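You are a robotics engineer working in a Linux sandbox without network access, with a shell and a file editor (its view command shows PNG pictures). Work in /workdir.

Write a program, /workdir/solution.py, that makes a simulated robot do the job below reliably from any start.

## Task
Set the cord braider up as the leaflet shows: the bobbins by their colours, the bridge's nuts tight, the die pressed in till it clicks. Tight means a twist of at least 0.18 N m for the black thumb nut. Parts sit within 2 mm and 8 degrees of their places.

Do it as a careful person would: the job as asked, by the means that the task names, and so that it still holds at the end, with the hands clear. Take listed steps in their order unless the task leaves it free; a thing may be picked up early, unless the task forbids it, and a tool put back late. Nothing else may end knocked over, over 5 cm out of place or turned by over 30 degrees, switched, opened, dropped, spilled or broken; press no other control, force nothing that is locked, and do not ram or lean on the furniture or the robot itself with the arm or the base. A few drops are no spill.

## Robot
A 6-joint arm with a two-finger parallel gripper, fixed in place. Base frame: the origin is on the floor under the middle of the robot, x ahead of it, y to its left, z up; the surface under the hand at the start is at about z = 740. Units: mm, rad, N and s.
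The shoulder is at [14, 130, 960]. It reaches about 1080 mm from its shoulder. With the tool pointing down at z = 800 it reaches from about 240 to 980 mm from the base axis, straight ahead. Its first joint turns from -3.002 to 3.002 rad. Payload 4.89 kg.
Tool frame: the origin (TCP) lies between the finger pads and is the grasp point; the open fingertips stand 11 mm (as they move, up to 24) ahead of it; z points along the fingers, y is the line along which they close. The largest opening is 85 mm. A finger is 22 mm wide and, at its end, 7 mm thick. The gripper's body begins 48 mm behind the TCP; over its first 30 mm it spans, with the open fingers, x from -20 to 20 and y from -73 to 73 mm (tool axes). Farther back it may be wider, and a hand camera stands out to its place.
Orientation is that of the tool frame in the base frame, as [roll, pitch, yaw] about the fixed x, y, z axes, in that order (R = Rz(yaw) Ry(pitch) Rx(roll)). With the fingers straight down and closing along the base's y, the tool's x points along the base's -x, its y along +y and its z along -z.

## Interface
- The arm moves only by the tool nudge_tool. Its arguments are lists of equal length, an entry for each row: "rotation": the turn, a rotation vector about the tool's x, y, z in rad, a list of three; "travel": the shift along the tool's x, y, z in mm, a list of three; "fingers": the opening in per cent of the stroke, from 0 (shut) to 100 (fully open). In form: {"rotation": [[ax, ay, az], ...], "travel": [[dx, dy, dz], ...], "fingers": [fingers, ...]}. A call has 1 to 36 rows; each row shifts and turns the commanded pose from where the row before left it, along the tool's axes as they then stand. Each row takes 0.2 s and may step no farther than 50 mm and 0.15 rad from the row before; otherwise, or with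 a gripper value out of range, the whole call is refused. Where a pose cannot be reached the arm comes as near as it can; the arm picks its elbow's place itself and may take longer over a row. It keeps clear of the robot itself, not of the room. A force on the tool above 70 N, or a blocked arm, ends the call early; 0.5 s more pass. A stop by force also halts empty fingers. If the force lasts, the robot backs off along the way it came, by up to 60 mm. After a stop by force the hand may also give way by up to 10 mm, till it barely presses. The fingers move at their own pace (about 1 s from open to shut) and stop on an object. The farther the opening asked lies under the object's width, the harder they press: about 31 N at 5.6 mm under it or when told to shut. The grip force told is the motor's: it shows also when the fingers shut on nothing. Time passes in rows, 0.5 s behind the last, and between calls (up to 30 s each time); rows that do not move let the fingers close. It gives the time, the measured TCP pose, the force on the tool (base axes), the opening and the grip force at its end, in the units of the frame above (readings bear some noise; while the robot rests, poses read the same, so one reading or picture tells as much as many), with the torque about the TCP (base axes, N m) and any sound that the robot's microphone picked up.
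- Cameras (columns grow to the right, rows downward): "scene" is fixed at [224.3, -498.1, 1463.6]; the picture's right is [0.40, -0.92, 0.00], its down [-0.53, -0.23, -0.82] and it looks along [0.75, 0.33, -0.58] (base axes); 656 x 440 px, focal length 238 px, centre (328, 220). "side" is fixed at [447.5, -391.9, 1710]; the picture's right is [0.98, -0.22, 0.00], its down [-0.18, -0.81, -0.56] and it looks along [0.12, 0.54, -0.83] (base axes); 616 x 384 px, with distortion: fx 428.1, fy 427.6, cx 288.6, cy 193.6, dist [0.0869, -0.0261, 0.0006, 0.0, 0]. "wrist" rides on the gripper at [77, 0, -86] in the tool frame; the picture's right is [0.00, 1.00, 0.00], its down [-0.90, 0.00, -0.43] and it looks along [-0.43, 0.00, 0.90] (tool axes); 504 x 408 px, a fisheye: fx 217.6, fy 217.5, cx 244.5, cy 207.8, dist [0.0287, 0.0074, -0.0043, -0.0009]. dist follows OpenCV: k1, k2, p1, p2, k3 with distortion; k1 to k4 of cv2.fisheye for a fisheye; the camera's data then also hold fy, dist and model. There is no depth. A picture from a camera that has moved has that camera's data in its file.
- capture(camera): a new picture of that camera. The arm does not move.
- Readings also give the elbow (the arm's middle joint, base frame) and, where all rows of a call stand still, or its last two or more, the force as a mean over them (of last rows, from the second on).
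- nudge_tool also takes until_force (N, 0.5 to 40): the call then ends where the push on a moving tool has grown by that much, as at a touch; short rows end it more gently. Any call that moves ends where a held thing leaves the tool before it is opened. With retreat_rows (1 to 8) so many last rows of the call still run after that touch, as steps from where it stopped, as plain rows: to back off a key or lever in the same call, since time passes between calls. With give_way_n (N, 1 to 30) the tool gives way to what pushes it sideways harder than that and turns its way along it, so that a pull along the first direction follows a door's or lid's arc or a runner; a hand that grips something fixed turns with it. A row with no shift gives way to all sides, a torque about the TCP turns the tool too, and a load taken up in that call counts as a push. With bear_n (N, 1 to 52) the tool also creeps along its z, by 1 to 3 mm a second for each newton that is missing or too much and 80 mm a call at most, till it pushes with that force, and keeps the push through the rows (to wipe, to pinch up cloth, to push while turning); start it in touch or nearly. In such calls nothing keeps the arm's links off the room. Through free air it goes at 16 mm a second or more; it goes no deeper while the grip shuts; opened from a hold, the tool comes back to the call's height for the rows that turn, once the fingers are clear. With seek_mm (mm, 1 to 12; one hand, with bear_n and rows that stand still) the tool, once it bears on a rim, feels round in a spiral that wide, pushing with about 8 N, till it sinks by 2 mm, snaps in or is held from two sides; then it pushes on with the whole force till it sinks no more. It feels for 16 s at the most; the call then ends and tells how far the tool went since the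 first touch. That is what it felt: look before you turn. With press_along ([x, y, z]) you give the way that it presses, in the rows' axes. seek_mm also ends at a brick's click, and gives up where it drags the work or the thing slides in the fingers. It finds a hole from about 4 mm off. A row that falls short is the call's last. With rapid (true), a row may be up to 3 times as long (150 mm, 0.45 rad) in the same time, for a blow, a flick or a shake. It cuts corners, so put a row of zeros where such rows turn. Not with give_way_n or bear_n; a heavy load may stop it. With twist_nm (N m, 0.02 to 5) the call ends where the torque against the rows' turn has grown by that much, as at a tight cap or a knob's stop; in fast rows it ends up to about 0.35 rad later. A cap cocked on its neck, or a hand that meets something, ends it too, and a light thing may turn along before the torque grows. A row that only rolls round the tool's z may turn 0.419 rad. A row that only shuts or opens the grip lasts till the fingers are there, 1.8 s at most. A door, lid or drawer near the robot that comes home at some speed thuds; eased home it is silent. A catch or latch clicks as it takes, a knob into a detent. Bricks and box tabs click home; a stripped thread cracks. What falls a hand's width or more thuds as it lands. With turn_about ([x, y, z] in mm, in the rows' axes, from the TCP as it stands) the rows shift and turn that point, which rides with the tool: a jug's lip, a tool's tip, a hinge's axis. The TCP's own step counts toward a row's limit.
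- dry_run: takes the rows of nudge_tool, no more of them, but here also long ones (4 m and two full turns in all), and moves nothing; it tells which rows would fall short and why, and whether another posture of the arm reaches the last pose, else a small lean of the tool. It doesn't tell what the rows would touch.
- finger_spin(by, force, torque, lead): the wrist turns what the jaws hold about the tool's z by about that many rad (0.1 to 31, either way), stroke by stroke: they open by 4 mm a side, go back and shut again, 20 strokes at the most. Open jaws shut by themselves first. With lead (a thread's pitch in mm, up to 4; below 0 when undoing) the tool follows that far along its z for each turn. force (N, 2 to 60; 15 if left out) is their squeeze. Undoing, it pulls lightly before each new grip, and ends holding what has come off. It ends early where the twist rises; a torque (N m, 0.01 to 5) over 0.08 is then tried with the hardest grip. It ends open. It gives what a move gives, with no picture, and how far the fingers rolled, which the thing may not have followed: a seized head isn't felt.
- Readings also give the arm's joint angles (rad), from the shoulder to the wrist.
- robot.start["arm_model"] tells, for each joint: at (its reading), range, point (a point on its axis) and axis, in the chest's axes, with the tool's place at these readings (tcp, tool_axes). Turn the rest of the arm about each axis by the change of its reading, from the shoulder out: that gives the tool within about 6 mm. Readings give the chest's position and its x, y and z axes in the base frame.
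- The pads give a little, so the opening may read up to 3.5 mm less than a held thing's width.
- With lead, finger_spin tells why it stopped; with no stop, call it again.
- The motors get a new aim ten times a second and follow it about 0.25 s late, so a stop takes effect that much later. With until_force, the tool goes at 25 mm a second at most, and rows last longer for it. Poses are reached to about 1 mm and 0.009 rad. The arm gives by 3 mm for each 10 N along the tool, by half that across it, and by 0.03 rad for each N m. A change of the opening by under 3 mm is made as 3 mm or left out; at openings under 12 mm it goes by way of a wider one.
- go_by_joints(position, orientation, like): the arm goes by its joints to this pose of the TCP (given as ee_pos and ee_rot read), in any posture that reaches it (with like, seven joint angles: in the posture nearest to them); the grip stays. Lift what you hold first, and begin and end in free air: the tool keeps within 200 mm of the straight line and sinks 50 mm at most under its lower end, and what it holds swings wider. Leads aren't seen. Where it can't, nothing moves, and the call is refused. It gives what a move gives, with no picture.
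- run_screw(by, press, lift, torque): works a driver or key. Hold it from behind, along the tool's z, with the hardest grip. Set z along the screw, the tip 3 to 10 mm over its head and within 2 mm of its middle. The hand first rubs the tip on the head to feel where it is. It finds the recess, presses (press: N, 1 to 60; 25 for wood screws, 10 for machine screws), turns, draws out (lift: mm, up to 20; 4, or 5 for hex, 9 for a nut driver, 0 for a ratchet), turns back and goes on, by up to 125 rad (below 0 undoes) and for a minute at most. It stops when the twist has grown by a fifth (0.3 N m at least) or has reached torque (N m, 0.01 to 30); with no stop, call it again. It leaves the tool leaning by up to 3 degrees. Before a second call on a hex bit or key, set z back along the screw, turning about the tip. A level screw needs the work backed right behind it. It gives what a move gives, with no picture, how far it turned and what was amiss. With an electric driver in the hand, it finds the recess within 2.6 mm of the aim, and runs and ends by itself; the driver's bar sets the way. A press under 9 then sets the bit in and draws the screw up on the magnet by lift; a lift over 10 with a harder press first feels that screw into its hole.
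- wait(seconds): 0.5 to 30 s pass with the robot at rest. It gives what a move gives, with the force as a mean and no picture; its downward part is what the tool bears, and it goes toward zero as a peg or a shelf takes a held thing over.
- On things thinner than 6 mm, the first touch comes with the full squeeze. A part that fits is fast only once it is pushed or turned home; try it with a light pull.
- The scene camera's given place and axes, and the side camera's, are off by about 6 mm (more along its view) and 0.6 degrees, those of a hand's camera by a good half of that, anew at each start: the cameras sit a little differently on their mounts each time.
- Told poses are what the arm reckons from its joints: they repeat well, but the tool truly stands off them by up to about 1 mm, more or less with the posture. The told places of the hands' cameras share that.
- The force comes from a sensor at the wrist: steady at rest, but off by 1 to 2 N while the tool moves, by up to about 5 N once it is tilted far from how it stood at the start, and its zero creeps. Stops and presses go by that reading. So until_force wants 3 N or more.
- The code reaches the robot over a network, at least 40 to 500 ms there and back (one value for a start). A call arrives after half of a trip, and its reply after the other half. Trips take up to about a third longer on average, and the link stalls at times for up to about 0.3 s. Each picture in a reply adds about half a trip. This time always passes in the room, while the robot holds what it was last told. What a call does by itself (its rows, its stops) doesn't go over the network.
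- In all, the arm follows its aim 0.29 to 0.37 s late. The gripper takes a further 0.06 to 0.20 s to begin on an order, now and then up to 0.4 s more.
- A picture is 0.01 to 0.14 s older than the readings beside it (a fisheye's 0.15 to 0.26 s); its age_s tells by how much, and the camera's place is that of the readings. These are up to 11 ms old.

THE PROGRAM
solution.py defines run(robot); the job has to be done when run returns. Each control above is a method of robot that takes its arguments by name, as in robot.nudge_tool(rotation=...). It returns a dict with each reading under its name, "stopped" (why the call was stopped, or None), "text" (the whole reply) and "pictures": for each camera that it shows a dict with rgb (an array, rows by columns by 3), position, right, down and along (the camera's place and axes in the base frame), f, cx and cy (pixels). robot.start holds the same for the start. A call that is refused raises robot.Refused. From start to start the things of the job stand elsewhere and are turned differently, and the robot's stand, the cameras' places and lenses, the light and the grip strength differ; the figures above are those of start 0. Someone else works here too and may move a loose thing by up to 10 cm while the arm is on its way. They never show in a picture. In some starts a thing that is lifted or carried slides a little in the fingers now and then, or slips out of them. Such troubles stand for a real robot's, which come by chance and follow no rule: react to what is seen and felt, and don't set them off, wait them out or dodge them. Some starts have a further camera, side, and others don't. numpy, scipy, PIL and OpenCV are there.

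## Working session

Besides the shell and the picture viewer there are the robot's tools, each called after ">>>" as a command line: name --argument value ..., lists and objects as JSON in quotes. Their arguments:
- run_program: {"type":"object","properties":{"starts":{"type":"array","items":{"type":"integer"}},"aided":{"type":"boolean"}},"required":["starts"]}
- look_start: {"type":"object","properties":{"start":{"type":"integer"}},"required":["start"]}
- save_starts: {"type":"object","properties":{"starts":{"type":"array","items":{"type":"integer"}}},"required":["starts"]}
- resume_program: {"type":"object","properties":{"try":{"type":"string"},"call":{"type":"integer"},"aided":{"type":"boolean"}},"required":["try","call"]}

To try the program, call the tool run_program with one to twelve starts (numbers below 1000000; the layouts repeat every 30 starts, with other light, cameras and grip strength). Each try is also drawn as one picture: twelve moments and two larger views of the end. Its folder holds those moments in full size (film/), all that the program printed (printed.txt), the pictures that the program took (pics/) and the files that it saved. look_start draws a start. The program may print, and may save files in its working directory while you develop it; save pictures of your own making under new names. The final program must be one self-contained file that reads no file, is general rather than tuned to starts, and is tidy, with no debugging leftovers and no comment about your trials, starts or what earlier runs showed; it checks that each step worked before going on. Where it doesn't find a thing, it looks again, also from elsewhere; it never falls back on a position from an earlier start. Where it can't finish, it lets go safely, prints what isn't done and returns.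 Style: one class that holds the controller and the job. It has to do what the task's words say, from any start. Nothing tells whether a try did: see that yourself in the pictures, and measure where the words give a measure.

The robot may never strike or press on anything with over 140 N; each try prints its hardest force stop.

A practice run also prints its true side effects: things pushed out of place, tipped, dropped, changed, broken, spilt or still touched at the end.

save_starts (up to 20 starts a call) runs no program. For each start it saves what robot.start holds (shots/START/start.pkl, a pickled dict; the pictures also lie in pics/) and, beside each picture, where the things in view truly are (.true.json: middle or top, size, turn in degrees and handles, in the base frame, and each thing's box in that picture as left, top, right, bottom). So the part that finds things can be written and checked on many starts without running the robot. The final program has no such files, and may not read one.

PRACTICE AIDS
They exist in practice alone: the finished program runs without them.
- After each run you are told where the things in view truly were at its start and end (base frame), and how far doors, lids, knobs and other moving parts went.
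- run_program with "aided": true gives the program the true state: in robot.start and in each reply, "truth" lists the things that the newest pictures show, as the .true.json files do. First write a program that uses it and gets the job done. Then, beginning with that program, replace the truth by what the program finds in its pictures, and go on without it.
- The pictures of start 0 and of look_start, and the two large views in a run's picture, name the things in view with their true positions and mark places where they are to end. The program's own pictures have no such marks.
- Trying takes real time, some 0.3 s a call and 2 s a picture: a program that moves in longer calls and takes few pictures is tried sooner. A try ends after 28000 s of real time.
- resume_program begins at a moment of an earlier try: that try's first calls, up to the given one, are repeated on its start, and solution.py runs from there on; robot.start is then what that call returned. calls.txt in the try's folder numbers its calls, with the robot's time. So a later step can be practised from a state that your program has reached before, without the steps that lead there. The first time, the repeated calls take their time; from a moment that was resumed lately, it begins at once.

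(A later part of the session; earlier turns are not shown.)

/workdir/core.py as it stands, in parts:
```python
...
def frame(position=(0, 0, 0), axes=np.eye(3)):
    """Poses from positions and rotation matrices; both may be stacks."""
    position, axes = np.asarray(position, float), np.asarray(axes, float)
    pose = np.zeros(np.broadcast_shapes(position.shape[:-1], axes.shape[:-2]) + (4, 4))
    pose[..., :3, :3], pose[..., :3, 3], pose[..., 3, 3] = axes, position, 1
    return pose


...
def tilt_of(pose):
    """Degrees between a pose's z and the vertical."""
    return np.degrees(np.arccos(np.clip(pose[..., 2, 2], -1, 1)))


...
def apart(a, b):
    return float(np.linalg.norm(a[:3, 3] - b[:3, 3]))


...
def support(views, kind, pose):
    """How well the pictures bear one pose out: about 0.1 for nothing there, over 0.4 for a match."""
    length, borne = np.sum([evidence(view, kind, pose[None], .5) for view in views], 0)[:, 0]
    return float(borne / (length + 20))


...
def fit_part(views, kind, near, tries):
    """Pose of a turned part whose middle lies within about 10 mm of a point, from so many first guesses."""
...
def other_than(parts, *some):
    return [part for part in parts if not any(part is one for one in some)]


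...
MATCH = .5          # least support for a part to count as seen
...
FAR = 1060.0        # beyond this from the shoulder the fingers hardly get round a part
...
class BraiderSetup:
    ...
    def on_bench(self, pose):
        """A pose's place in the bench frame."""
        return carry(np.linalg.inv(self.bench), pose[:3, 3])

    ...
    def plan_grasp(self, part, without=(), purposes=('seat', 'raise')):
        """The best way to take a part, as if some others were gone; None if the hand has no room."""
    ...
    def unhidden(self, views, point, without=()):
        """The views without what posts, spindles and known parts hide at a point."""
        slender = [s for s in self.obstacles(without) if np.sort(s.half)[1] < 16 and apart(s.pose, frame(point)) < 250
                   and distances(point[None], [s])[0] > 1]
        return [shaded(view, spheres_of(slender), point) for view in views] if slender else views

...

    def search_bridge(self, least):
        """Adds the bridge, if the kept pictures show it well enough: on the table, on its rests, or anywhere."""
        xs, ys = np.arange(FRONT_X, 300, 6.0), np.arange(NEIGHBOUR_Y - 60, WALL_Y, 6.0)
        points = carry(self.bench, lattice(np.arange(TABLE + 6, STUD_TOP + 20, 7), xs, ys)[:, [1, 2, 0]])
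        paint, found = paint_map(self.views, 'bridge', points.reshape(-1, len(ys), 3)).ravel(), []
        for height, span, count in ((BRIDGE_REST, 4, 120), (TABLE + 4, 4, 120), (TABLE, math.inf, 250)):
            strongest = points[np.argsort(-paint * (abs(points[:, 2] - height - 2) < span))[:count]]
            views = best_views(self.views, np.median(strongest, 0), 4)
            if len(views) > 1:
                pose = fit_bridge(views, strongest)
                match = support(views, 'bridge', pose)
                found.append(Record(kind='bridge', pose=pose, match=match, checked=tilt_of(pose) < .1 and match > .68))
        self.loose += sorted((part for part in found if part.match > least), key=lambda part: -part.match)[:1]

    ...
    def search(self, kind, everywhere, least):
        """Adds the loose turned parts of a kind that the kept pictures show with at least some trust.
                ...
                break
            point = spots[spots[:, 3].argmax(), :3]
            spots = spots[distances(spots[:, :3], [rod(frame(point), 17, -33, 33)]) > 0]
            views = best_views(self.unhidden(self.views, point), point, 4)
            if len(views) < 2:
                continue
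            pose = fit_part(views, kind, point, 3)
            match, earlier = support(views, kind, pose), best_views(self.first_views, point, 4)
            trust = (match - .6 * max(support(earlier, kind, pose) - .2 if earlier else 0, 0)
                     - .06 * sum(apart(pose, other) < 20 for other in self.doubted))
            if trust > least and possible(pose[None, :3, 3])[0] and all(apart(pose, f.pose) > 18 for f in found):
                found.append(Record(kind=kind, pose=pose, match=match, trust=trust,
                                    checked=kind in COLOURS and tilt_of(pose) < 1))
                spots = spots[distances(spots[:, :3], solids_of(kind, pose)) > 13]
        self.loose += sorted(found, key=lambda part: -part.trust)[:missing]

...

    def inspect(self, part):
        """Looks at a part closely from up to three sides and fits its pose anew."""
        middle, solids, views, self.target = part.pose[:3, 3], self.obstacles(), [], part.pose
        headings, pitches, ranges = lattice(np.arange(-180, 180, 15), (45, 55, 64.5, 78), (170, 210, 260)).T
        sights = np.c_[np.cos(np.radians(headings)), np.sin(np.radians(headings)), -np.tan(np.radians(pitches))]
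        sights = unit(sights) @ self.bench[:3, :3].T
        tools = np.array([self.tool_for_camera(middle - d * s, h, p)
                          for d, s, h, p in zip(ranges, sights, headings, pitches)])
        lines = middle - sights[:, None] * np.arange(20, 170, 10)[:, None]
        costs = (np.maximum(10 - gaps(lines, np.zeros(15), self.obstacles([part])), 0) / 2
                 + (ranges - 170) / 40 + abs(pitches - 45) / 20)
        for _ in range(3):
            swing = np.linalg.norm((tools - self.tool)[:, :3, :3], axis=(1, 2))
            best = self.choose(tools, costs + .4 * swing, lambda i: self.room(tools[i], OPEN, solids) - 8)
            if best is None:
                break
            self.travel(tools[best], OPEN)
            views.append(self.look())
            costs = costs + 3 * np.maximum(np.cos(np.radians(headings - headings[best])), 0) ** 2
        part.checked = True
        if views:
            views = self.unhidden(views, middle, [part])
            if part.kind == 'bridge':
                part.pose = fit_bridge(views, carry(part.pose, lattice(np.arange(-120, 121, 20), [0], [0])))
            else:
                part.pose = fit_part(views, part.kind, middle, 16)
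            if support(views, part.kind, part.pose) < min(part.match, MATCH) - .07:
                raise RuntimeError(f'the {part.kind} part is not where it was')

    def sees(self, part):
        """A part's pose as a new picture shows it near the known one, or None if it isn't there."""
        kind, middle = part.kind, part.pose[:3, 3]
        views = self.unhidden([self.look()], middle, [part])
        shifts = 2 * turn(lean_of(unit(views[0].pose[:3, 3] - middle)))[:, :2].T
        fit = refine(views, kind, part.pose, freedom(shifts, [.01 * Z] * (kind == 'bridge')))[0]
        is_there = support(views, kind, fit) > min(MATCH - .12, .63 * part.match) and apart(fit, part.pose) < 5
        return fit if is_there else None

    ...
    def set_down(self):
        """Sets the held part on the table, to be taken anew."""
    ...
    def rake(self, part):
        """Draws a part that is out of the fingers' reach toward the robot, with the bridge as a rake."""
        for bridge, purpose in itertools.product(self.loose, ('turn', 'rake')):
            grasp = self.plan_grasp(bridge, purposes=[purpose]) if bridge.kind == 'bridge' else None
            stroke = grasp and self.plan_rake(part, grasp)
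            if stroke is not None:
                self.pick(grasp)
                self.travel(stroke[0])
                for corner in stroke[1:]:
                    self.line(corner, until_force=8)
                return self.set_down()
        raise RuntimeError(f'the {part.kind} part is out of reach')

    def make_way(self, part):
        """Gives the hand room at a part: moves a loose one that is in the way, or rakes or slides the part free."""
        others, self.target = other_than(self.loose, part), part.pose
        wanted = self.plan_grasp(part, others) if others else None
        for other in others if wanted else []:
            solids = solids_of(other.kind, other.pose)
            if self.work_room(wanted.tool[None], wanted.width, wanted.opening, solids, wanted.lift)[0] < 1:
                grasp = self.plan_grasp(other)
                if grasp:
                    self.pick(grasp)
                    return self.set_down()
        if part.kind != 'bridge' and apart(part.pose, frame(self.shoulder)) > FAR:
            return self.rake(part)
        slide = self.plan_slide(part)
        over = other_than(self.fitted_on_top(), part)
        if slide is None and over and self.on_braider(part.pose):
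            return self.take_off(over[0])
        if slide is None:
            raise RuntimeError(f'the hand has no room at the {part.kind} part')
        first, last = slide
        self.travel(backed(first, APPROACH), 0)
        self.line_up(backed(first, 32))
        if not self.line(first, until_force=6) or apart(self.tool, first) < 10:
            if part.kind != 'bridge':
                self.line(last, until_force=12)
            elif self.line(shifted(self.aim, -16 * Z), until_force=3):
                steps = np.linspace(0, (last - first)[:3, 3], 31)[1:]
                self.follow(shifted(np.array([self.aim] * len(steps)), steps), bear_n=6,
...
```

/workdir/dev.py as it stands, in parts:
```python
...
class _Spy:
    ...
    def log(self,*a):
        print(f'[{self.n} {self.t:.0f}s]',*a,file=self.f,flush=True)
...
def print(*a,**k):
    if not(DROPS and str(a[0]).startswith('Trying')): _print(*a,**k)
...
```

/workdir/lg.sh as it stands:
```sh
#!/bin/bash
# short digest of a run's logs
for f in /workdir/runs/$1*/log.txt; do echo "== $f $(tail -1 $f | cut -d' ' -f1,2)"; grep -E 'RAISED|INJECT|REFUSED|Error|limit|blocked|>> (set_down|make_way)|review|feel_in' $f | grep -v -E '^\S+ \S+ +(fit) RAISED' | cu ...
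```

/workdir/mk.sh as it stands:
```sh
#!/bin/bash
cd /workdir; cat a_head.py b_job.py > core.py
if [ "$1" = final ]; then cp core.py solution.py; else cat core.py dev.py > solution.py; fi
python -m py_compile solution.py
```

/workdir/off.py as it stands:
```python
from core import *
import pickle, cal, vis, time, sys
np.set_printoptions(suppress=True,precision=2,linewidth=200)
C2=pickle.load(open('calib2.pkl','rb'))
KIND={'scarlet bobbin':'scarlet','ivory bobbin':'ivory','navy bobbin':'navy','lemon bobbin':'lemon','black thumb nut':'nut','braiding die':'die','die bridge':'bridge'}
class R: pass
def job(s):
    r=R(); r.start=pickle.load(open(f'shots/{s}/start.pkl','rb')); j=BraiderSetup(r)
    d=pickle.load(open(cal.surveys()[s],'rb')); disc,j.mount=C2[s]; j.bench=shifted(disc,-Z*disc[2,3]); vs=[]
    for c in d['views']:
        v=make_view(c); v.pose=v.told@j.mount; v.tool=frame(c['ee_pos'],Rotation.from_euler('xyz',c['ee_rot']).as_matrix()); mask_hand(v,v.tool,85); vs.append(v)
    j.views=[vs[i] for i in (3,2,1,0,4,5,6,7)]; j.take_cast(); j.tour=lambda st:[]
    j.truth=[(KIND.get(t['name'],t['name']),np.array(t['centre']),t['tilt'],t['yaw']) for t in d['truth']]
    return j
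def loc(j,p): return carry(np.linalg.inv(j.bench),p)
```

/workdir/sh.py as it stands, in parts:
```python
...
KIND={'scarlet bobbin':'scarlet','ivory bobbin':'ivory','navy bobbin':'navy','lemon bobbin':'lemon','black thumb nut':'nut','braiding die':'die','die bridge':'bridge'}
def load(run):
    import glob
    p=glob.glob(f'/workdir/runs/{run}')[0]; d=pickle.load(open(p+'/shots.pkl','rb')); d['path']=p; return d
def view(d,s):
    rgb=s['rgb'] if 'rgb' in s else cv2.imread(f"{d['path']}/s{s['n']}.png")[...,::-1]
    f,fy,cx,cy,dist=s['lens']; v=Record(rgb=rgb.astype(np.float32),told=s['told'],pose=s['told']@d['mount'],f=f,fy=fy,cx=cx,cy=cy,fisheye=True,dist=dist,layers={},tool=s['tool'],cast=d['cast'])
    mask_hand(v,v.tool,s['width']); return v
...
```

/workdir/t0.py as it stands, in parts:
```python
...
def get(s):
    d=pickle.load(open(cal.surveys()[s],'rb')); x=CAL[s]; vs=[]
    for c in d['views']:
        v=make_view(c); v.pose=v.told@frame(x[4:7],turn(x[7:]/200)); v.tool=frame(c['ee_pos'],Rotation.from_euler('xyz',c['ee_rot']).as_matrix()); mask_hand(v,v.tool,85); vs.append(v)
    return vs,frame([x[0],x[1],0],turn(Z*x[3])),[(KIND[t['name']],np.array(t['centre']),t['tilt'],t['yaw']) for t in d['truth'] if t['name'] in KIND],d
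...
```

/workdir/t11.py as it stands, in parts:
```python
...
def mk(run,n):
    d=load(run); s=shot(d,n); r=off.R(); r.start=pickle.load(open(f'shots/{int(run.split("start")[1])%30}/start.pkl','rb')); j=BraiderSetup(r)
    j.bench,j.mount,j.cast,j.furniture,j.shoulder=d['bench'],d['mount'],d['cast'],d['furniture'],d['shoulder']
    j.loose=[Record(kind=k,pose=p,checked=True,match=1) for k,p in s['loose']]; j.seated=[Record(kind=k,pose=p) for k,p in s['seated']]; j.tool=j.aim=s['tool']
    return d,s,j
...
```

View /workdir/o.png

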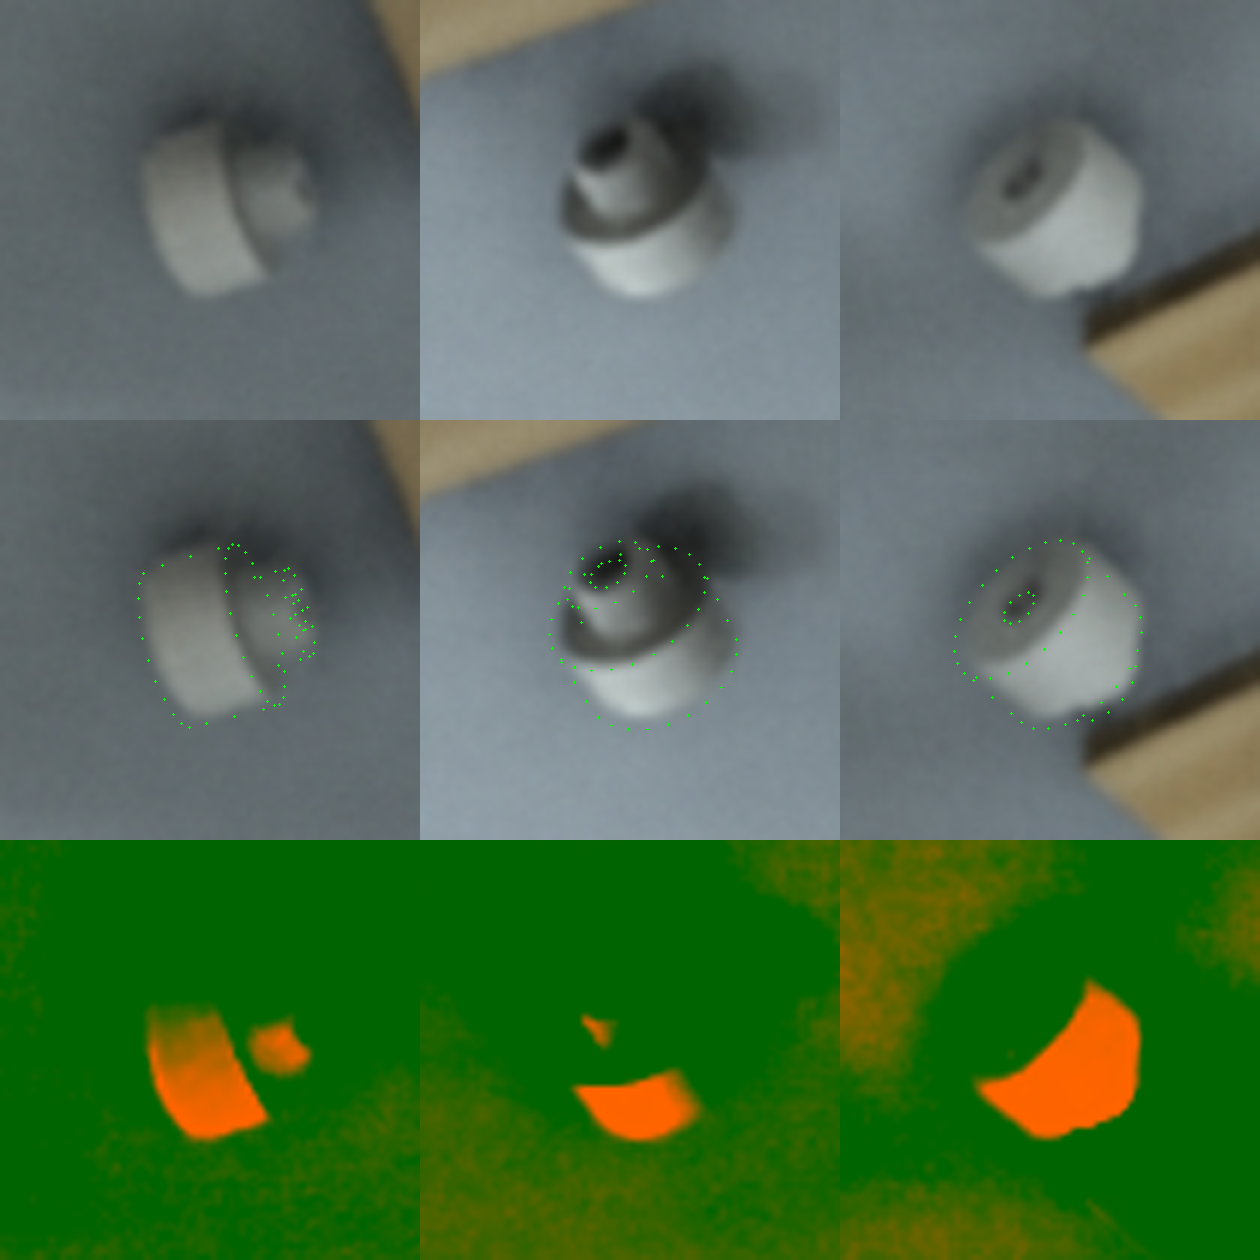

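```bash
cd /workdir; cat > t41.py <<'E'
import re,glob,collections,numpy as np
D=collections.defaultdict(list)
for f in sorted(glob.glob('runs/0[2-4]*/log.txt')):
    for l in open(f):
        m=re.search(r'sees (\w+) (True|False) ([-\d.]+) \[.*?\] ERR\[(.*?)\] T(\d+)/(\d+)',l)
        if m:
            e=np.linalg.norm([float(x) for x in m[4].split()]); k=m[1] if m[1] in('die','nut','bridge','ivory') else 'bob'
            D[k,e<6].append((float(m[3]),m[2],f.split('/')[1],round(e),m[5],m[6]))
for k in sorted(D):
    v=sorted(D[k],reverse=not k[1]); print(k,len(v),np.percentile([x[0] for x in v],[1,5,50,95]).round(2)); print('    ',[x[:3]+x[3:] for x in v[:8]])
E
python t41.py | cut -c1-600; cat > t42.py <<'E'
from t11 import *
import glob,os
for p in sorted(glob.glob('runs/0[234]*/shots.pkl'))[::-1]:
    run=p.split('/')[1]
    try: d=load(run)
    except Exception: continue
    S=d['shots']; i=0
    while i<len(S):
        if not S[i]['tag'].endswith('inspect'): i+=1; continue
        k=i
        while k<len(S) and k<i+3 and S[k]['tag'].endswith('inspect'): k+=1
        g=S[i:k]; i=k
        if not g[-1]['truth'] or len(g)<2: continue
        try: _,s,j=mk(run,g[0]['n']); vs=[view(d,q) for q in g]
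        except Exception as e: continue
        def off(pt): return sum(np.linalg.norm(np.cross(pt.pose[:3,3]-v.pose[:3,3],v.pose[:3,2])) for v in vs)
        if not j.loose: continue
        part=min(j.loose,key=off)
        if part.kind not in('die','nut') or off(part)>40: continue
        mid=part.pose[:3,3]; c=[t for q in g for t in q['truth'] if KIND.get(t['name'])==part.kind]
        e=min([np.linalg.norm(np.array(t['centre'])-mid) for t in c[-2:]] or [999])
        if part.kind=='nut' and e<15 and np.random.random()<.7: continue
        un=j.unhidden(vs,mid,[part]); pose=fit_part(un,part.kind,mid,16 if e>15 else 5)
        print(run,g[0]['n'],part.kind,'there' if e<15 else 'gone',round(e),'%.3f'%support(un,part.kind,pose),'moved %.1f'%apart(pose,part.pose),round(tilt_of(pose)),flush=True)
E
OMP_NUM_THREADS=1 timeout 560 python t42.py > o42.txt 2>&1; wc -l o42.txt; for k in die nut; do grep "$k there" o42.txt | sort -k6 -n | head -8; echo; grep "$k gone" o42.txt | sort -k6 -n -r | head -22; echo; done
```

```text
('bob', np.False_) 1 [0.07 0.07 0.07 0.07]
     [(0.07, 'False', '032_start51', 61, '0', '0')]
('bob', np.True_) 975 [0.55 0.6  0.7  0.81]
     [(0.4, 'True', '032_start51', 2, '0', '0'), (0.47, 'True', '047_start174', 0, '0', '0'), (0.5, 'True', '026_start35', 1, '42', '42'), (0.51, 'True', '032_start50', 2, '90', '90'), (0.53, 'True', '042_start144', 1, '0', '0'), (0.53, 'True', '042_start148', 1, '0', '0'), (0.54, 'True', '022_start24', 1, '0', '0'), (0.54, 'True', '026_start49', 1, '9', '9')]
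('bridge', np.True_) 160 [0.72 0.74 0.82 0.88]
     [(0.54, 'True', '044_start28', 1, '0', '0'), (0.71, 'True', '047_start174', 1, '0', '0'), (0.73, 'True', '026_start53', 0, '0', '0'), (0.73, 'True', '042_start167', 1, '0', '0'), (0.73, 'True', '043_start151', 2, '0', '0'), (0.74, 'True', '045_start129', 0, '0', '0'), (0.74, 'True', '045_start129', 1, '0', '0'), (0.74, 'True', '047_start168', 2, '0', '0')]
('die', np.True_) 161 [0.48 0.52 0.69 0.83]
     [(0.46, 'True', '032_start30', 2, '91', '90'), (0.47, 'True', '043_start150', 1, '92', '90'), (0.49, 'True', '020_start0', 3, '92', '90'), (0.49, 'True', '032_start48', 2, '48', '50'), (0.5, 'True', '020_start0', 1, '87', '90'), (0.5, 'True', '042_start142', 1, '47', '50'), (0.51, 'True', '043_start156', 1, '93', '90'), (0.51, 'True', '047_start172', 2, '46', '50')]
('ivory', np.False_) 2 [0.15 0.16 0.21 0.26]
     [(0.27, 'False', '043_start153', 36, '0', '0'), (0.15, 'False', '032_start44', 30, '0', '0')]
('ivory', np.True_) 330 [0.44 0.47 0.58 0.71]
     [(0.41, 'True', '047_start171', 1, '9', '10'), (0.42, 'True', '047_start162', 2, '0', '0'), (0.42, 'True', '047_start165', 2, '0', '0'), (0.44, 'True', '026_start39', 2, '0', '178'), (0.44, 'True', '047_start165', 2, '0', '0'), (0.45, 'True', '026_start35', 0, '0', '0'), (0.45, 'True', '032_start34', 2, '0', '0'), (0.45, 'True', '047_start164', 1, '0', '0')]
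('nut', np.False_) 17 [0.2  0.2  0.21 0.22]
     [(0.23, 'False', '034_start34', 240, '0', '0'), (0.22, 'False', '034_start34', 240, '0', '0'), (0.22, 'False', '034_start34', 240, '0', '0'), (0.22, 'False', '034_start34', 240, '0', '0'), (0.22, 'False', '034_start34', 240, '0', '0'), (0.21, 'False', '034_start34', 314, '0', '90'), (0.21, 'False', '034_start34', 240, '0', '0'), (0.21, 'False', '034_start34', 240, '0', '0')]
('nut', np.True_) 231 [0.5  0.54 0.69 0.76]
     [(0.49, 'True', '036_start47', 0, '0', '0'), (0.5, 'True', '032_start30', 2, '90', '90'), (0.5, 'True', '037_start47', 0, '0', '0'), (0.5, 'True', '045_start129', 2, '0', '0'), (0.51, 'True', '028_start37', 1, '179', '180'), (0.51, 'True', '047_start165', 2, '0', '0'), (0.52, 'True', '020_start16', 3, '0', '0'), (0.52, 'True', '028_start37', 1, '179', '180')]
298 o42.txt
047_start168 544 die there 3 0.322 moved 2.9 133
047_start168 286 die there 2 0.330 moved 3.2 133
047_start168 658 die there 3 0.335 moved 3.2 134
047_start168 454 die there 5 0.391 moved 3.7 72
047_start168 319 die there 4 0.401 moved 4.2 84
047_start168 364 die there 3 0.402 moved 1.0 72
047_start173 292 die there 0 0.411 moved 1.8 0
043_start150 259 die there 1 0.417 moved 2.3 46

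034_start34 942 die gone 108 0.512 moved 12.8 56
032_start34 1403 die gone 476 0.512 moved 10.9 77
032_start34 1224 die gone 205 0.510 moved 7.3 114
034_start34 1395 die gone 109 0.509 moved 12.6 57
032_start34 880 die gone 477 0.509 moved 10.7 77
032_start34 811 die gone 478 0.505 moved 10.9 78
032_start34 913 die gone 477 0.500 moved 10.4 78
032_start34 1325 die gone 475 0.500 moved 10.6 78
034_start34 403 die gone 108 0.497 moved 12.6 57
034_start34 828 die gone 108 0.496 moved 12.6 57
032_start34 1049 die gone 476 0.496 moved 10.8 79
032_start34 940 die gone 208 0.493 moved 3.9 51
032_start34 770 die gone 207 0.492 moved 12.3 51
034_start34 613 die gone 88 0.491 moved 10.9 0
032_start34 838 die gone 205 0.491 moved 9.2 50
032_start34 1190 die gone 207 0.485 moved 8.8 50
034_start34 1507 die gone 109 0.484 moved 10.9 68
032_start34 1109 die gone 206 0.479 moved 10.6 51
032_start34 1448 die gone 466 0.477 moved 9.4 105
032_start43 839 die gone 450 0.475 moved 11.2 78
032_start34 975 die gone 208 0.472 moved 8.3 49
032_start30 1493 die gone 504 0.466 moved 19.2 109

028_start37 1432 nut there 7 0.402 moved 6.5 133
032_start43 590 nut there 1 0.534 moved 1.0 90
043_start151 213 nut there 1 0.549 moved 0.7 46
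045_start129 276 nut there 1 0.550 moved 0.4 0
028_start37 974 nut there 8 0.551 moved 8.9 180
028_start37 1058 nut there 7 0.558 moved 8.3 180
047_start165 245 nut there 3 0.561 moved 1.6 0
028_start37 798 nut there 2 0.565 moved 3.9 0

028_start37 1465 nut gone 319 0.605 moved 9.5 130
028_start37 863 nut gone 327 0.527 moved 2.3 128
028_start37 1109 nut gone 326 0.507 moved 3.7 130
032_start34 568 nut gone 292 0.495 moved 5.7 132
032_start34 700 nut gone 292 0.488 moved 5.6 131
028_start37 1142 nut gone 324 0.487 moved 5.4 129
032_start34 535 nut gone 291 0.485 moved 5.5 131
032_start34 634 nut gone 294 0.481 moved 8.1 56
032_start34 601 nut gone 292 0.468 moved 4.7 131
032_start34 667 nut gone 297 0.467 moved 4.1 132
032_start30 887 nut gone 307 0.467 moved 4.5 128
032_start30 821 nut gone 306 0.461 moved 5.0 128
032_start30 1316 nut gone 304 0.461 moved 4.9 130
032_start30 1052 nut gone 307 0.461 moved 4.8 128
032_start30 920 nut gone 303 0.460 moved 5.7 130
032_start30 689 nut gone 306 0.459 moved 4.8 128
032_start30 1184 nut gone 306 0.456 moved 6.0 129
032_start30 656 nut gone 307 0.454 moved 4.2 129
032_start30 1283 nut gone 307 0.453 moved 3.9 130
032_start30 1019 nut gone 306 0.453 moved 5.2 131
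032_start30 1085 nut gone 308 0.452 moved 5.5 131
032_start30 986 nut gone 309 0.451 moved 5.9 130
```

```bash
cd /workdir; python - <<'E'
b=open('b_job.py').read()
def rep(a,c):
    global b
    assert b.count(a)==1,(a,b.count(a)); b=b.replace(a,c)
rep('''        if part.kind != 'bridge' and apart(part.pose, frame(self.shoulder)) > FAR:
            return self.rake(part)
''','')
rep('''        if slide is None:
            raise RuntimeError(f'the hand has no room at the {part.kind} part')
        first, last''','''        if slide is None:
            return self.rake(part)
        first, last''')
rep("or rakes or slides the part free","or slides or rakes the part free")
rep('''        """Draws a part that is out of the fingers' reach toward the robot, with the bridge as a rake."""
        for bridge, purpose in itertools.product(self.loose, ('turn', 'rake')):
            grasp = self.plan_grasp(bridge, purposes=[purpose]) if bridge.kind == 'bridge' else None
''','''        """Draws a part from the far half of the bench toward the robot, with the loose bridge as a rake."""
        bridges = [other for other in other_than(self.loose, part) if other.kind == 'bridge']
        for bridge, purpose in itertools.product(bridges, ('turn', 'rake')):
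            grasp = self.plan_grasp(bridge, purposes=[purpose]) if self.on_bench(part.pose)[0] > 0 else None
''')
rep('''                return self.set_down()
        raise RuntimeError(f'the {part.kind} part is out of reach')''','''                return self.set_down()
        raise RuntimeError(f'the hand has no room at the {part.kind} part')''')
rep('''    def search_bridge(self, least):''','''    def doubts(self, pose):
        """How often a part at this place has led to trouble."""
        return sum(apart(pose, other) < 20 for other in self.doubted)

    def search_bridge(self, least):''')
rep('''            trust = (match - .6 * max(support(earlier, kind, pose) - .2 if earlier else 0, 0)
                     - .06 * sum(apart(pose, other) < 20 for other in self.doubted))
''','''            trust = match - .6 * max(support(earlier, kind, pose) - .2 if earlier else 0, 0) - .06 * self.doubts(pose)
''')
rep('''    def inspect(self, part):''','''    def confirms(self, views, part, pose, least):
        """Whether close pictures bear a part out; one that turns up at the same place again and again needs less."""
        return support(views, part.kind, pose) > max(least - .05 * self.doubts(part.pose), .26)

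    def inspect(self, part):''')
rep('''            if support(views, part.kind, part.pose) < min(part.match, MATCH) - .07:''','''            if not self.confirms(views, part, part.pose, min(part.match, MATCH) - .07):''')
rep('''        is_there = support(views, kind, fit) > min(MATCH - .12, .63 * part.match) and apart(fit, part.pose) < 5
''','''        is_there = self.confirms(views, part, fit, min(MATCH - .12, .63 * part.match)) and apart(fit, part.pose) < 5
''')
open('b_job.py','w').write(b)
E
./mk.sh; awk 'length>120' core.py; sed -n 280,284p runs/047_start168/calls.txt; OMP_NUM_THREADS=1 python res.py 047_start168 282 12; grep -n '^\[28[0-3] ' runs/047_start168/log.txt | cut -c1-150
```

```text
280 892.1 s finger_spin
281 905.0 s finger_spin
282 906.3 s nudge_tool
283 908.3 s nudge_tool
284 911.8 s nudge_tool
297:[280 892s]      . finger 0  {'by': 31, 'lead': 1, 'torque': 0.3, 'force': 15} pos [334.3 680.7 922.9] F [-0.7  0.1  0.3] Tz -0.01 w 38.4 g 0.0 q6 
298:[281 905s]      . finger 0  {'by': 31, 'lead': 1, 'torque': 0.3, 'force': 15} pos [334.4 680.8 923. ] F [-0.8 -0.2  0.2] Tz -0.01 w 38.4 g 0.0 q6 
299:[282 906s]      . nudge_ 2 43.02325581395349  pos [334.3 680.6 988.3] F [ 0.   0.  -0.1] Tz -0.02 w 38.4 g 0.1 q6 0.342   
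300:[282 906s]   tighten -> None   cpu0
301:[282 906s]  fit -> None   cpu2
302:[282 906s]  >> fit (die, [  0.   0. 901.]T0)
303:[283 908s]      . nudge_ 1 100.0  pos [334.4 680.7 988.2] F [-0.2  0.1  0.2] Tz -0.01 w 84.8 g 0.0 q6 0.342   
```

```bash
cd /workdir; OMP_NUM_THREADS=1 python res.py 047_start168 286 12; ls -la solution.py
```

```text
-rw-r--r-- 1 agent agent 4119039 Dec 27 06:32 solution.py
```

>>> resume_program --try "047_start168" --call 282 --aided true

```text
start 168: the program ran to its end; ended at 1226 s after 164 calls; force stops 0; side effects: none; picture: runs/048_start168/film.png
truly, at the start (base frame, mm): scarlet bobbin middle [275.0, 682.0, 771.0], turned 5.0 degrees; ivory bobbin middle [104.0, 672.0, 755.0], turned 138.0 degrees; navy bobbin middle [340.0, 974.0, 768.0], turned -30.0 degrees; lemon bobbin middle [340.0, 729.0, 768.0], turned -118.0 degrees; ivory bobbin middle [344.0, 836.0, 776.0], turned -94.0 degrees; scarlet bobbin middle [248.0, 810.0, 776.0], turned -45.0 degrees; lemon bobbin middle [202.0, 764.0, 776.0], turned -45.0 degrees; navy bobbin middle [274.0, 470.0, 768.0], turned 77.0 degrees; die bridge middle [551.0, 463.0, 762.0], turned 52.0 degrees; black thumb nut middle [419.0, 313.0, 747.0], turned 3.0 degrees; black thumb nut middle [591.0, 432.0, 755.0], turned 161.0 degrees; braiding die middle [707.0, 496.0, 751.0], turned 53.0 degrees
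truly, at the end (base frame, mm): scarlet bobbin middle [488.0, 568.0, 820.0], turned -16.0 degrees; ivory bobbin middle [488.0, 624.0, 820.0], turned 145.0 degrees; navy bobbin middle [448.0, 528.0, 820.0], turned -100.0 degrees; lemon bobbin middle [391.0, 665.0, 820.0], turned 127.0 degrees; ivory bobbin middle [351.0, 625.0, 820.0], turned -95.0 degrees; scarlet bobbin middle [351.0, 568.0, 820.0], turned -46.0 degrees; lemon bobbin middle [391.0, 528.0, 820.0], turned -55.0 degrees; navy bobbin middle [448.0, 665.0, 820.0], turned 82.0 degrees; die bridge middle [420.0, 596.0, 894.0], turned 135.0 degrees; black thumb nut middle [334.0, 681.0, 905.0], turned -37.0 degrees; black thumb nut middle [504.0, 511.0, 905.0], turned 125.0 degrees; braiding die middle [420.0, 596.0, 900.0], turned -17.0 degrees; bobbin board middle [248.0, 765.0, 751.0], turned -45.0 degrees; braider leaflet middle [611.0, 783.0, 873.0], turned -44.0 degrees; bridge board middle [572.0, 446.0, 749.0], turned -38.0 degrees
Trying again: the die part is not where it was
done
calls 164 time 1225.6
```

```bash
cd /workdir; grep -E 'die|RAISED|>>' runs/048_start168/log.txt | cut -c1-170 | head -40; ./lg.sh 047 140 | grep -v review | grep -A14 -E 'start(169|172)'
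```

```text
      {kind=die pose=[ 130.9 -278.1  754.5]T137} 0.63 ERR[ 1.59 -3.42  3.45] T137/90  cpu13
[25 946s]  >> fit (die, [  0.   0. 901.]T0)
[34 974s]   inspect -> None {kind=die pose=[ 131.9 -277.   751.1]T61}ERR[ 1.53 -1.93  0.07] T61/90  cpu3
[34 974s]   plan_grasp -> {kind=die tool=[ 130.1 -284.8  771.6]T164 lift=50 width=22 tilt=0.00 seats=False} ERR[ 1.53 -1.93  0.07] T61/90  cpu0
[38 982s]      sees die False 0.33 [0. 0. 0.] ERR[ 1.53 -1.93  0.07] T61/90
[38 982s]   pick RAISED the die part is not where it was 
      {kind=die pose=[ 133.1 -277.5  751.4]T74} 0.66 ERR[ 2.74 -1.51  0.4 ] T74/90  cpu23
[84 1081s]   inspect -> None {kind=die pose=[ 133.1 -275.9  751.4]T75}ERR[ 1.56 -0.31  0.4 ] T75/90  cpu3
[84 1081s]   plan_grasp -> {kind=die tool=[ 133.2 -283.9  771.3]T165 lift=50 width=22 tilt=50.00 seats=False} ERR[ 1.56 -0.31  0.4 ] T75/90  cpu0
[88 1093s]      sees die True 0.56 [ 0.4   0.61 -0.04] ERR[1.96 0.3  0.36] T75/90
[93 1102s]   >> set_down ()
[109 1128s]   inspect -> None {kind=die pose=[-221.8 -114.9  750.5]T47}ERR[-0.22  0.69  0.52] T47/49  cpu3
[109 1128s]   plan_grasp -> {kind=die tool=[-221.5 -120.5  772.1]T170 lift=50 width=22 tilt=0.00 seats=False} ERR[-0.22  0.69  0.52] T47/49  cpu0
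[113 1139s]      sees die True 0.56 [ 0.61  1.28 -0.15] ERR[0.39 1.96 0.37] T47/49
[118 1148s]   >> set_down ()
[134 1173s]   inspect -> None {kind=die pose=[-218.2 -120.8  749. ]T0}ERR[-0.55  1.06  0.  ] T0/0  cpu3
[134 1173s]   plan_grasp -> {kind=die tool=[-218.2 -120.8  771.9]T180 lift=50 width=22 tilt=0.00 seats=True} ERR[-0.55  1.06  0.  ] T0/0  cpu0
[138 1183s]      sees die True 0.71 [-0.56 -0.37 -0.27] ERR[-1.11  0.69 -0.27] T0/0
[154 1212s]      sees die True 0.70 [-0.1  -0.61 -0.28] ERR[-0.68  0.14  0.72] T0/0
[164 1226s]   review 12 12 ['scarlet0.71', 'scarlet0.68', 'ivory0.64', 'ivory0.61', 'navy0.63', 'navy0.68', 'lemon0.68', 'lemon0.72', 'bridge0.52', 'nut0.49', 'nut0.55', 
== /workdir/runs/047_start169/log.txt [564 1333s]
[60 112s]   >> set_down ()
[84 152s]   >> set_down ()
[153 266s]   >> set_down ()
[201 352s]   feel_in -> 0.89   cpu0
[250 435s]   >> set_down ()
[253 443s]   set_down RAISED the lemon part is not in the fingers 
[289 508s]   >> set_down ()
[342 596s]   >> set_down ()
[367 643s]   hover RAISED the lemon part is not in the fingers 
[427 761s]   feel_in -> -0.52   cpu0
== /workdir/runs/047_start170/log.txt [307 873s]
[39 83s]   feel_in -> -0.48   cpu0
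[198 352s]   feel_in -> -0.71   cpu0
[227 397s]   feel_in -> 0.22   cpu0
--
== /workdir/runs/047_start172/log.txt [550 1345s]
[93 173s]   feel_in -> 0.86   cpu0
[121 216s]   pick RAISED the navy part is not in the fingers 
[158 302s]   feel_in -> -0.16   cpu0
[252 466s]   >> set_down ()
[310 734s]   pick RAISED the nut part is not in the fingers 
[354 819s]   >> set_down ()
[379 863s]   hover RAISED the nut part is not in the fingers 
[422 950s]   >> set_down ()
[447 998s]   >> set_down ()
[504 1271s]   >> set_down ()
== /workdir/runs/047_start173/log.txt [356 1029s]
[169 306s]   feel_in -> -0.58   cpu0
[250 640s]   >> set_down ()
[280 697s]   feel_in -> 0.66   cpu0
```

```bash
cd /workdir; ./mk.sh final; cp a_head.py v/a_head_10.py; cp b_job.py v/b_job_10.py; cp solution.py v/final_2.py; python -m pyflakes solution.py 2>&1 | head; awk 'length>120' solution.py; grep -nE 'open\(|pickle|truth|imwrite' solution.py; python - <<'E'
import ast,re
s=open('/workdir/solution.py').read(); t=ast.parse(s)
names=[n.name for n in ast.walk(t) if isinstance(n,(ast.FunctionDef,ast.ClassDef))]+[x.id for n in t.body if isinstance(n,ast.Assign) for tt in n.targets for x in ast.walk(tt) if isinstance(x,ast.Name)]
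print([n for n in names if len(re.findall(r'\b'+n+r'\b',s))<2])
E
wc solution.py; cat > chk.py <<'E'
E
```

```text
python3.13: No module named pyflakes
['__init__']
 1842 12286 99610 solution.py
```

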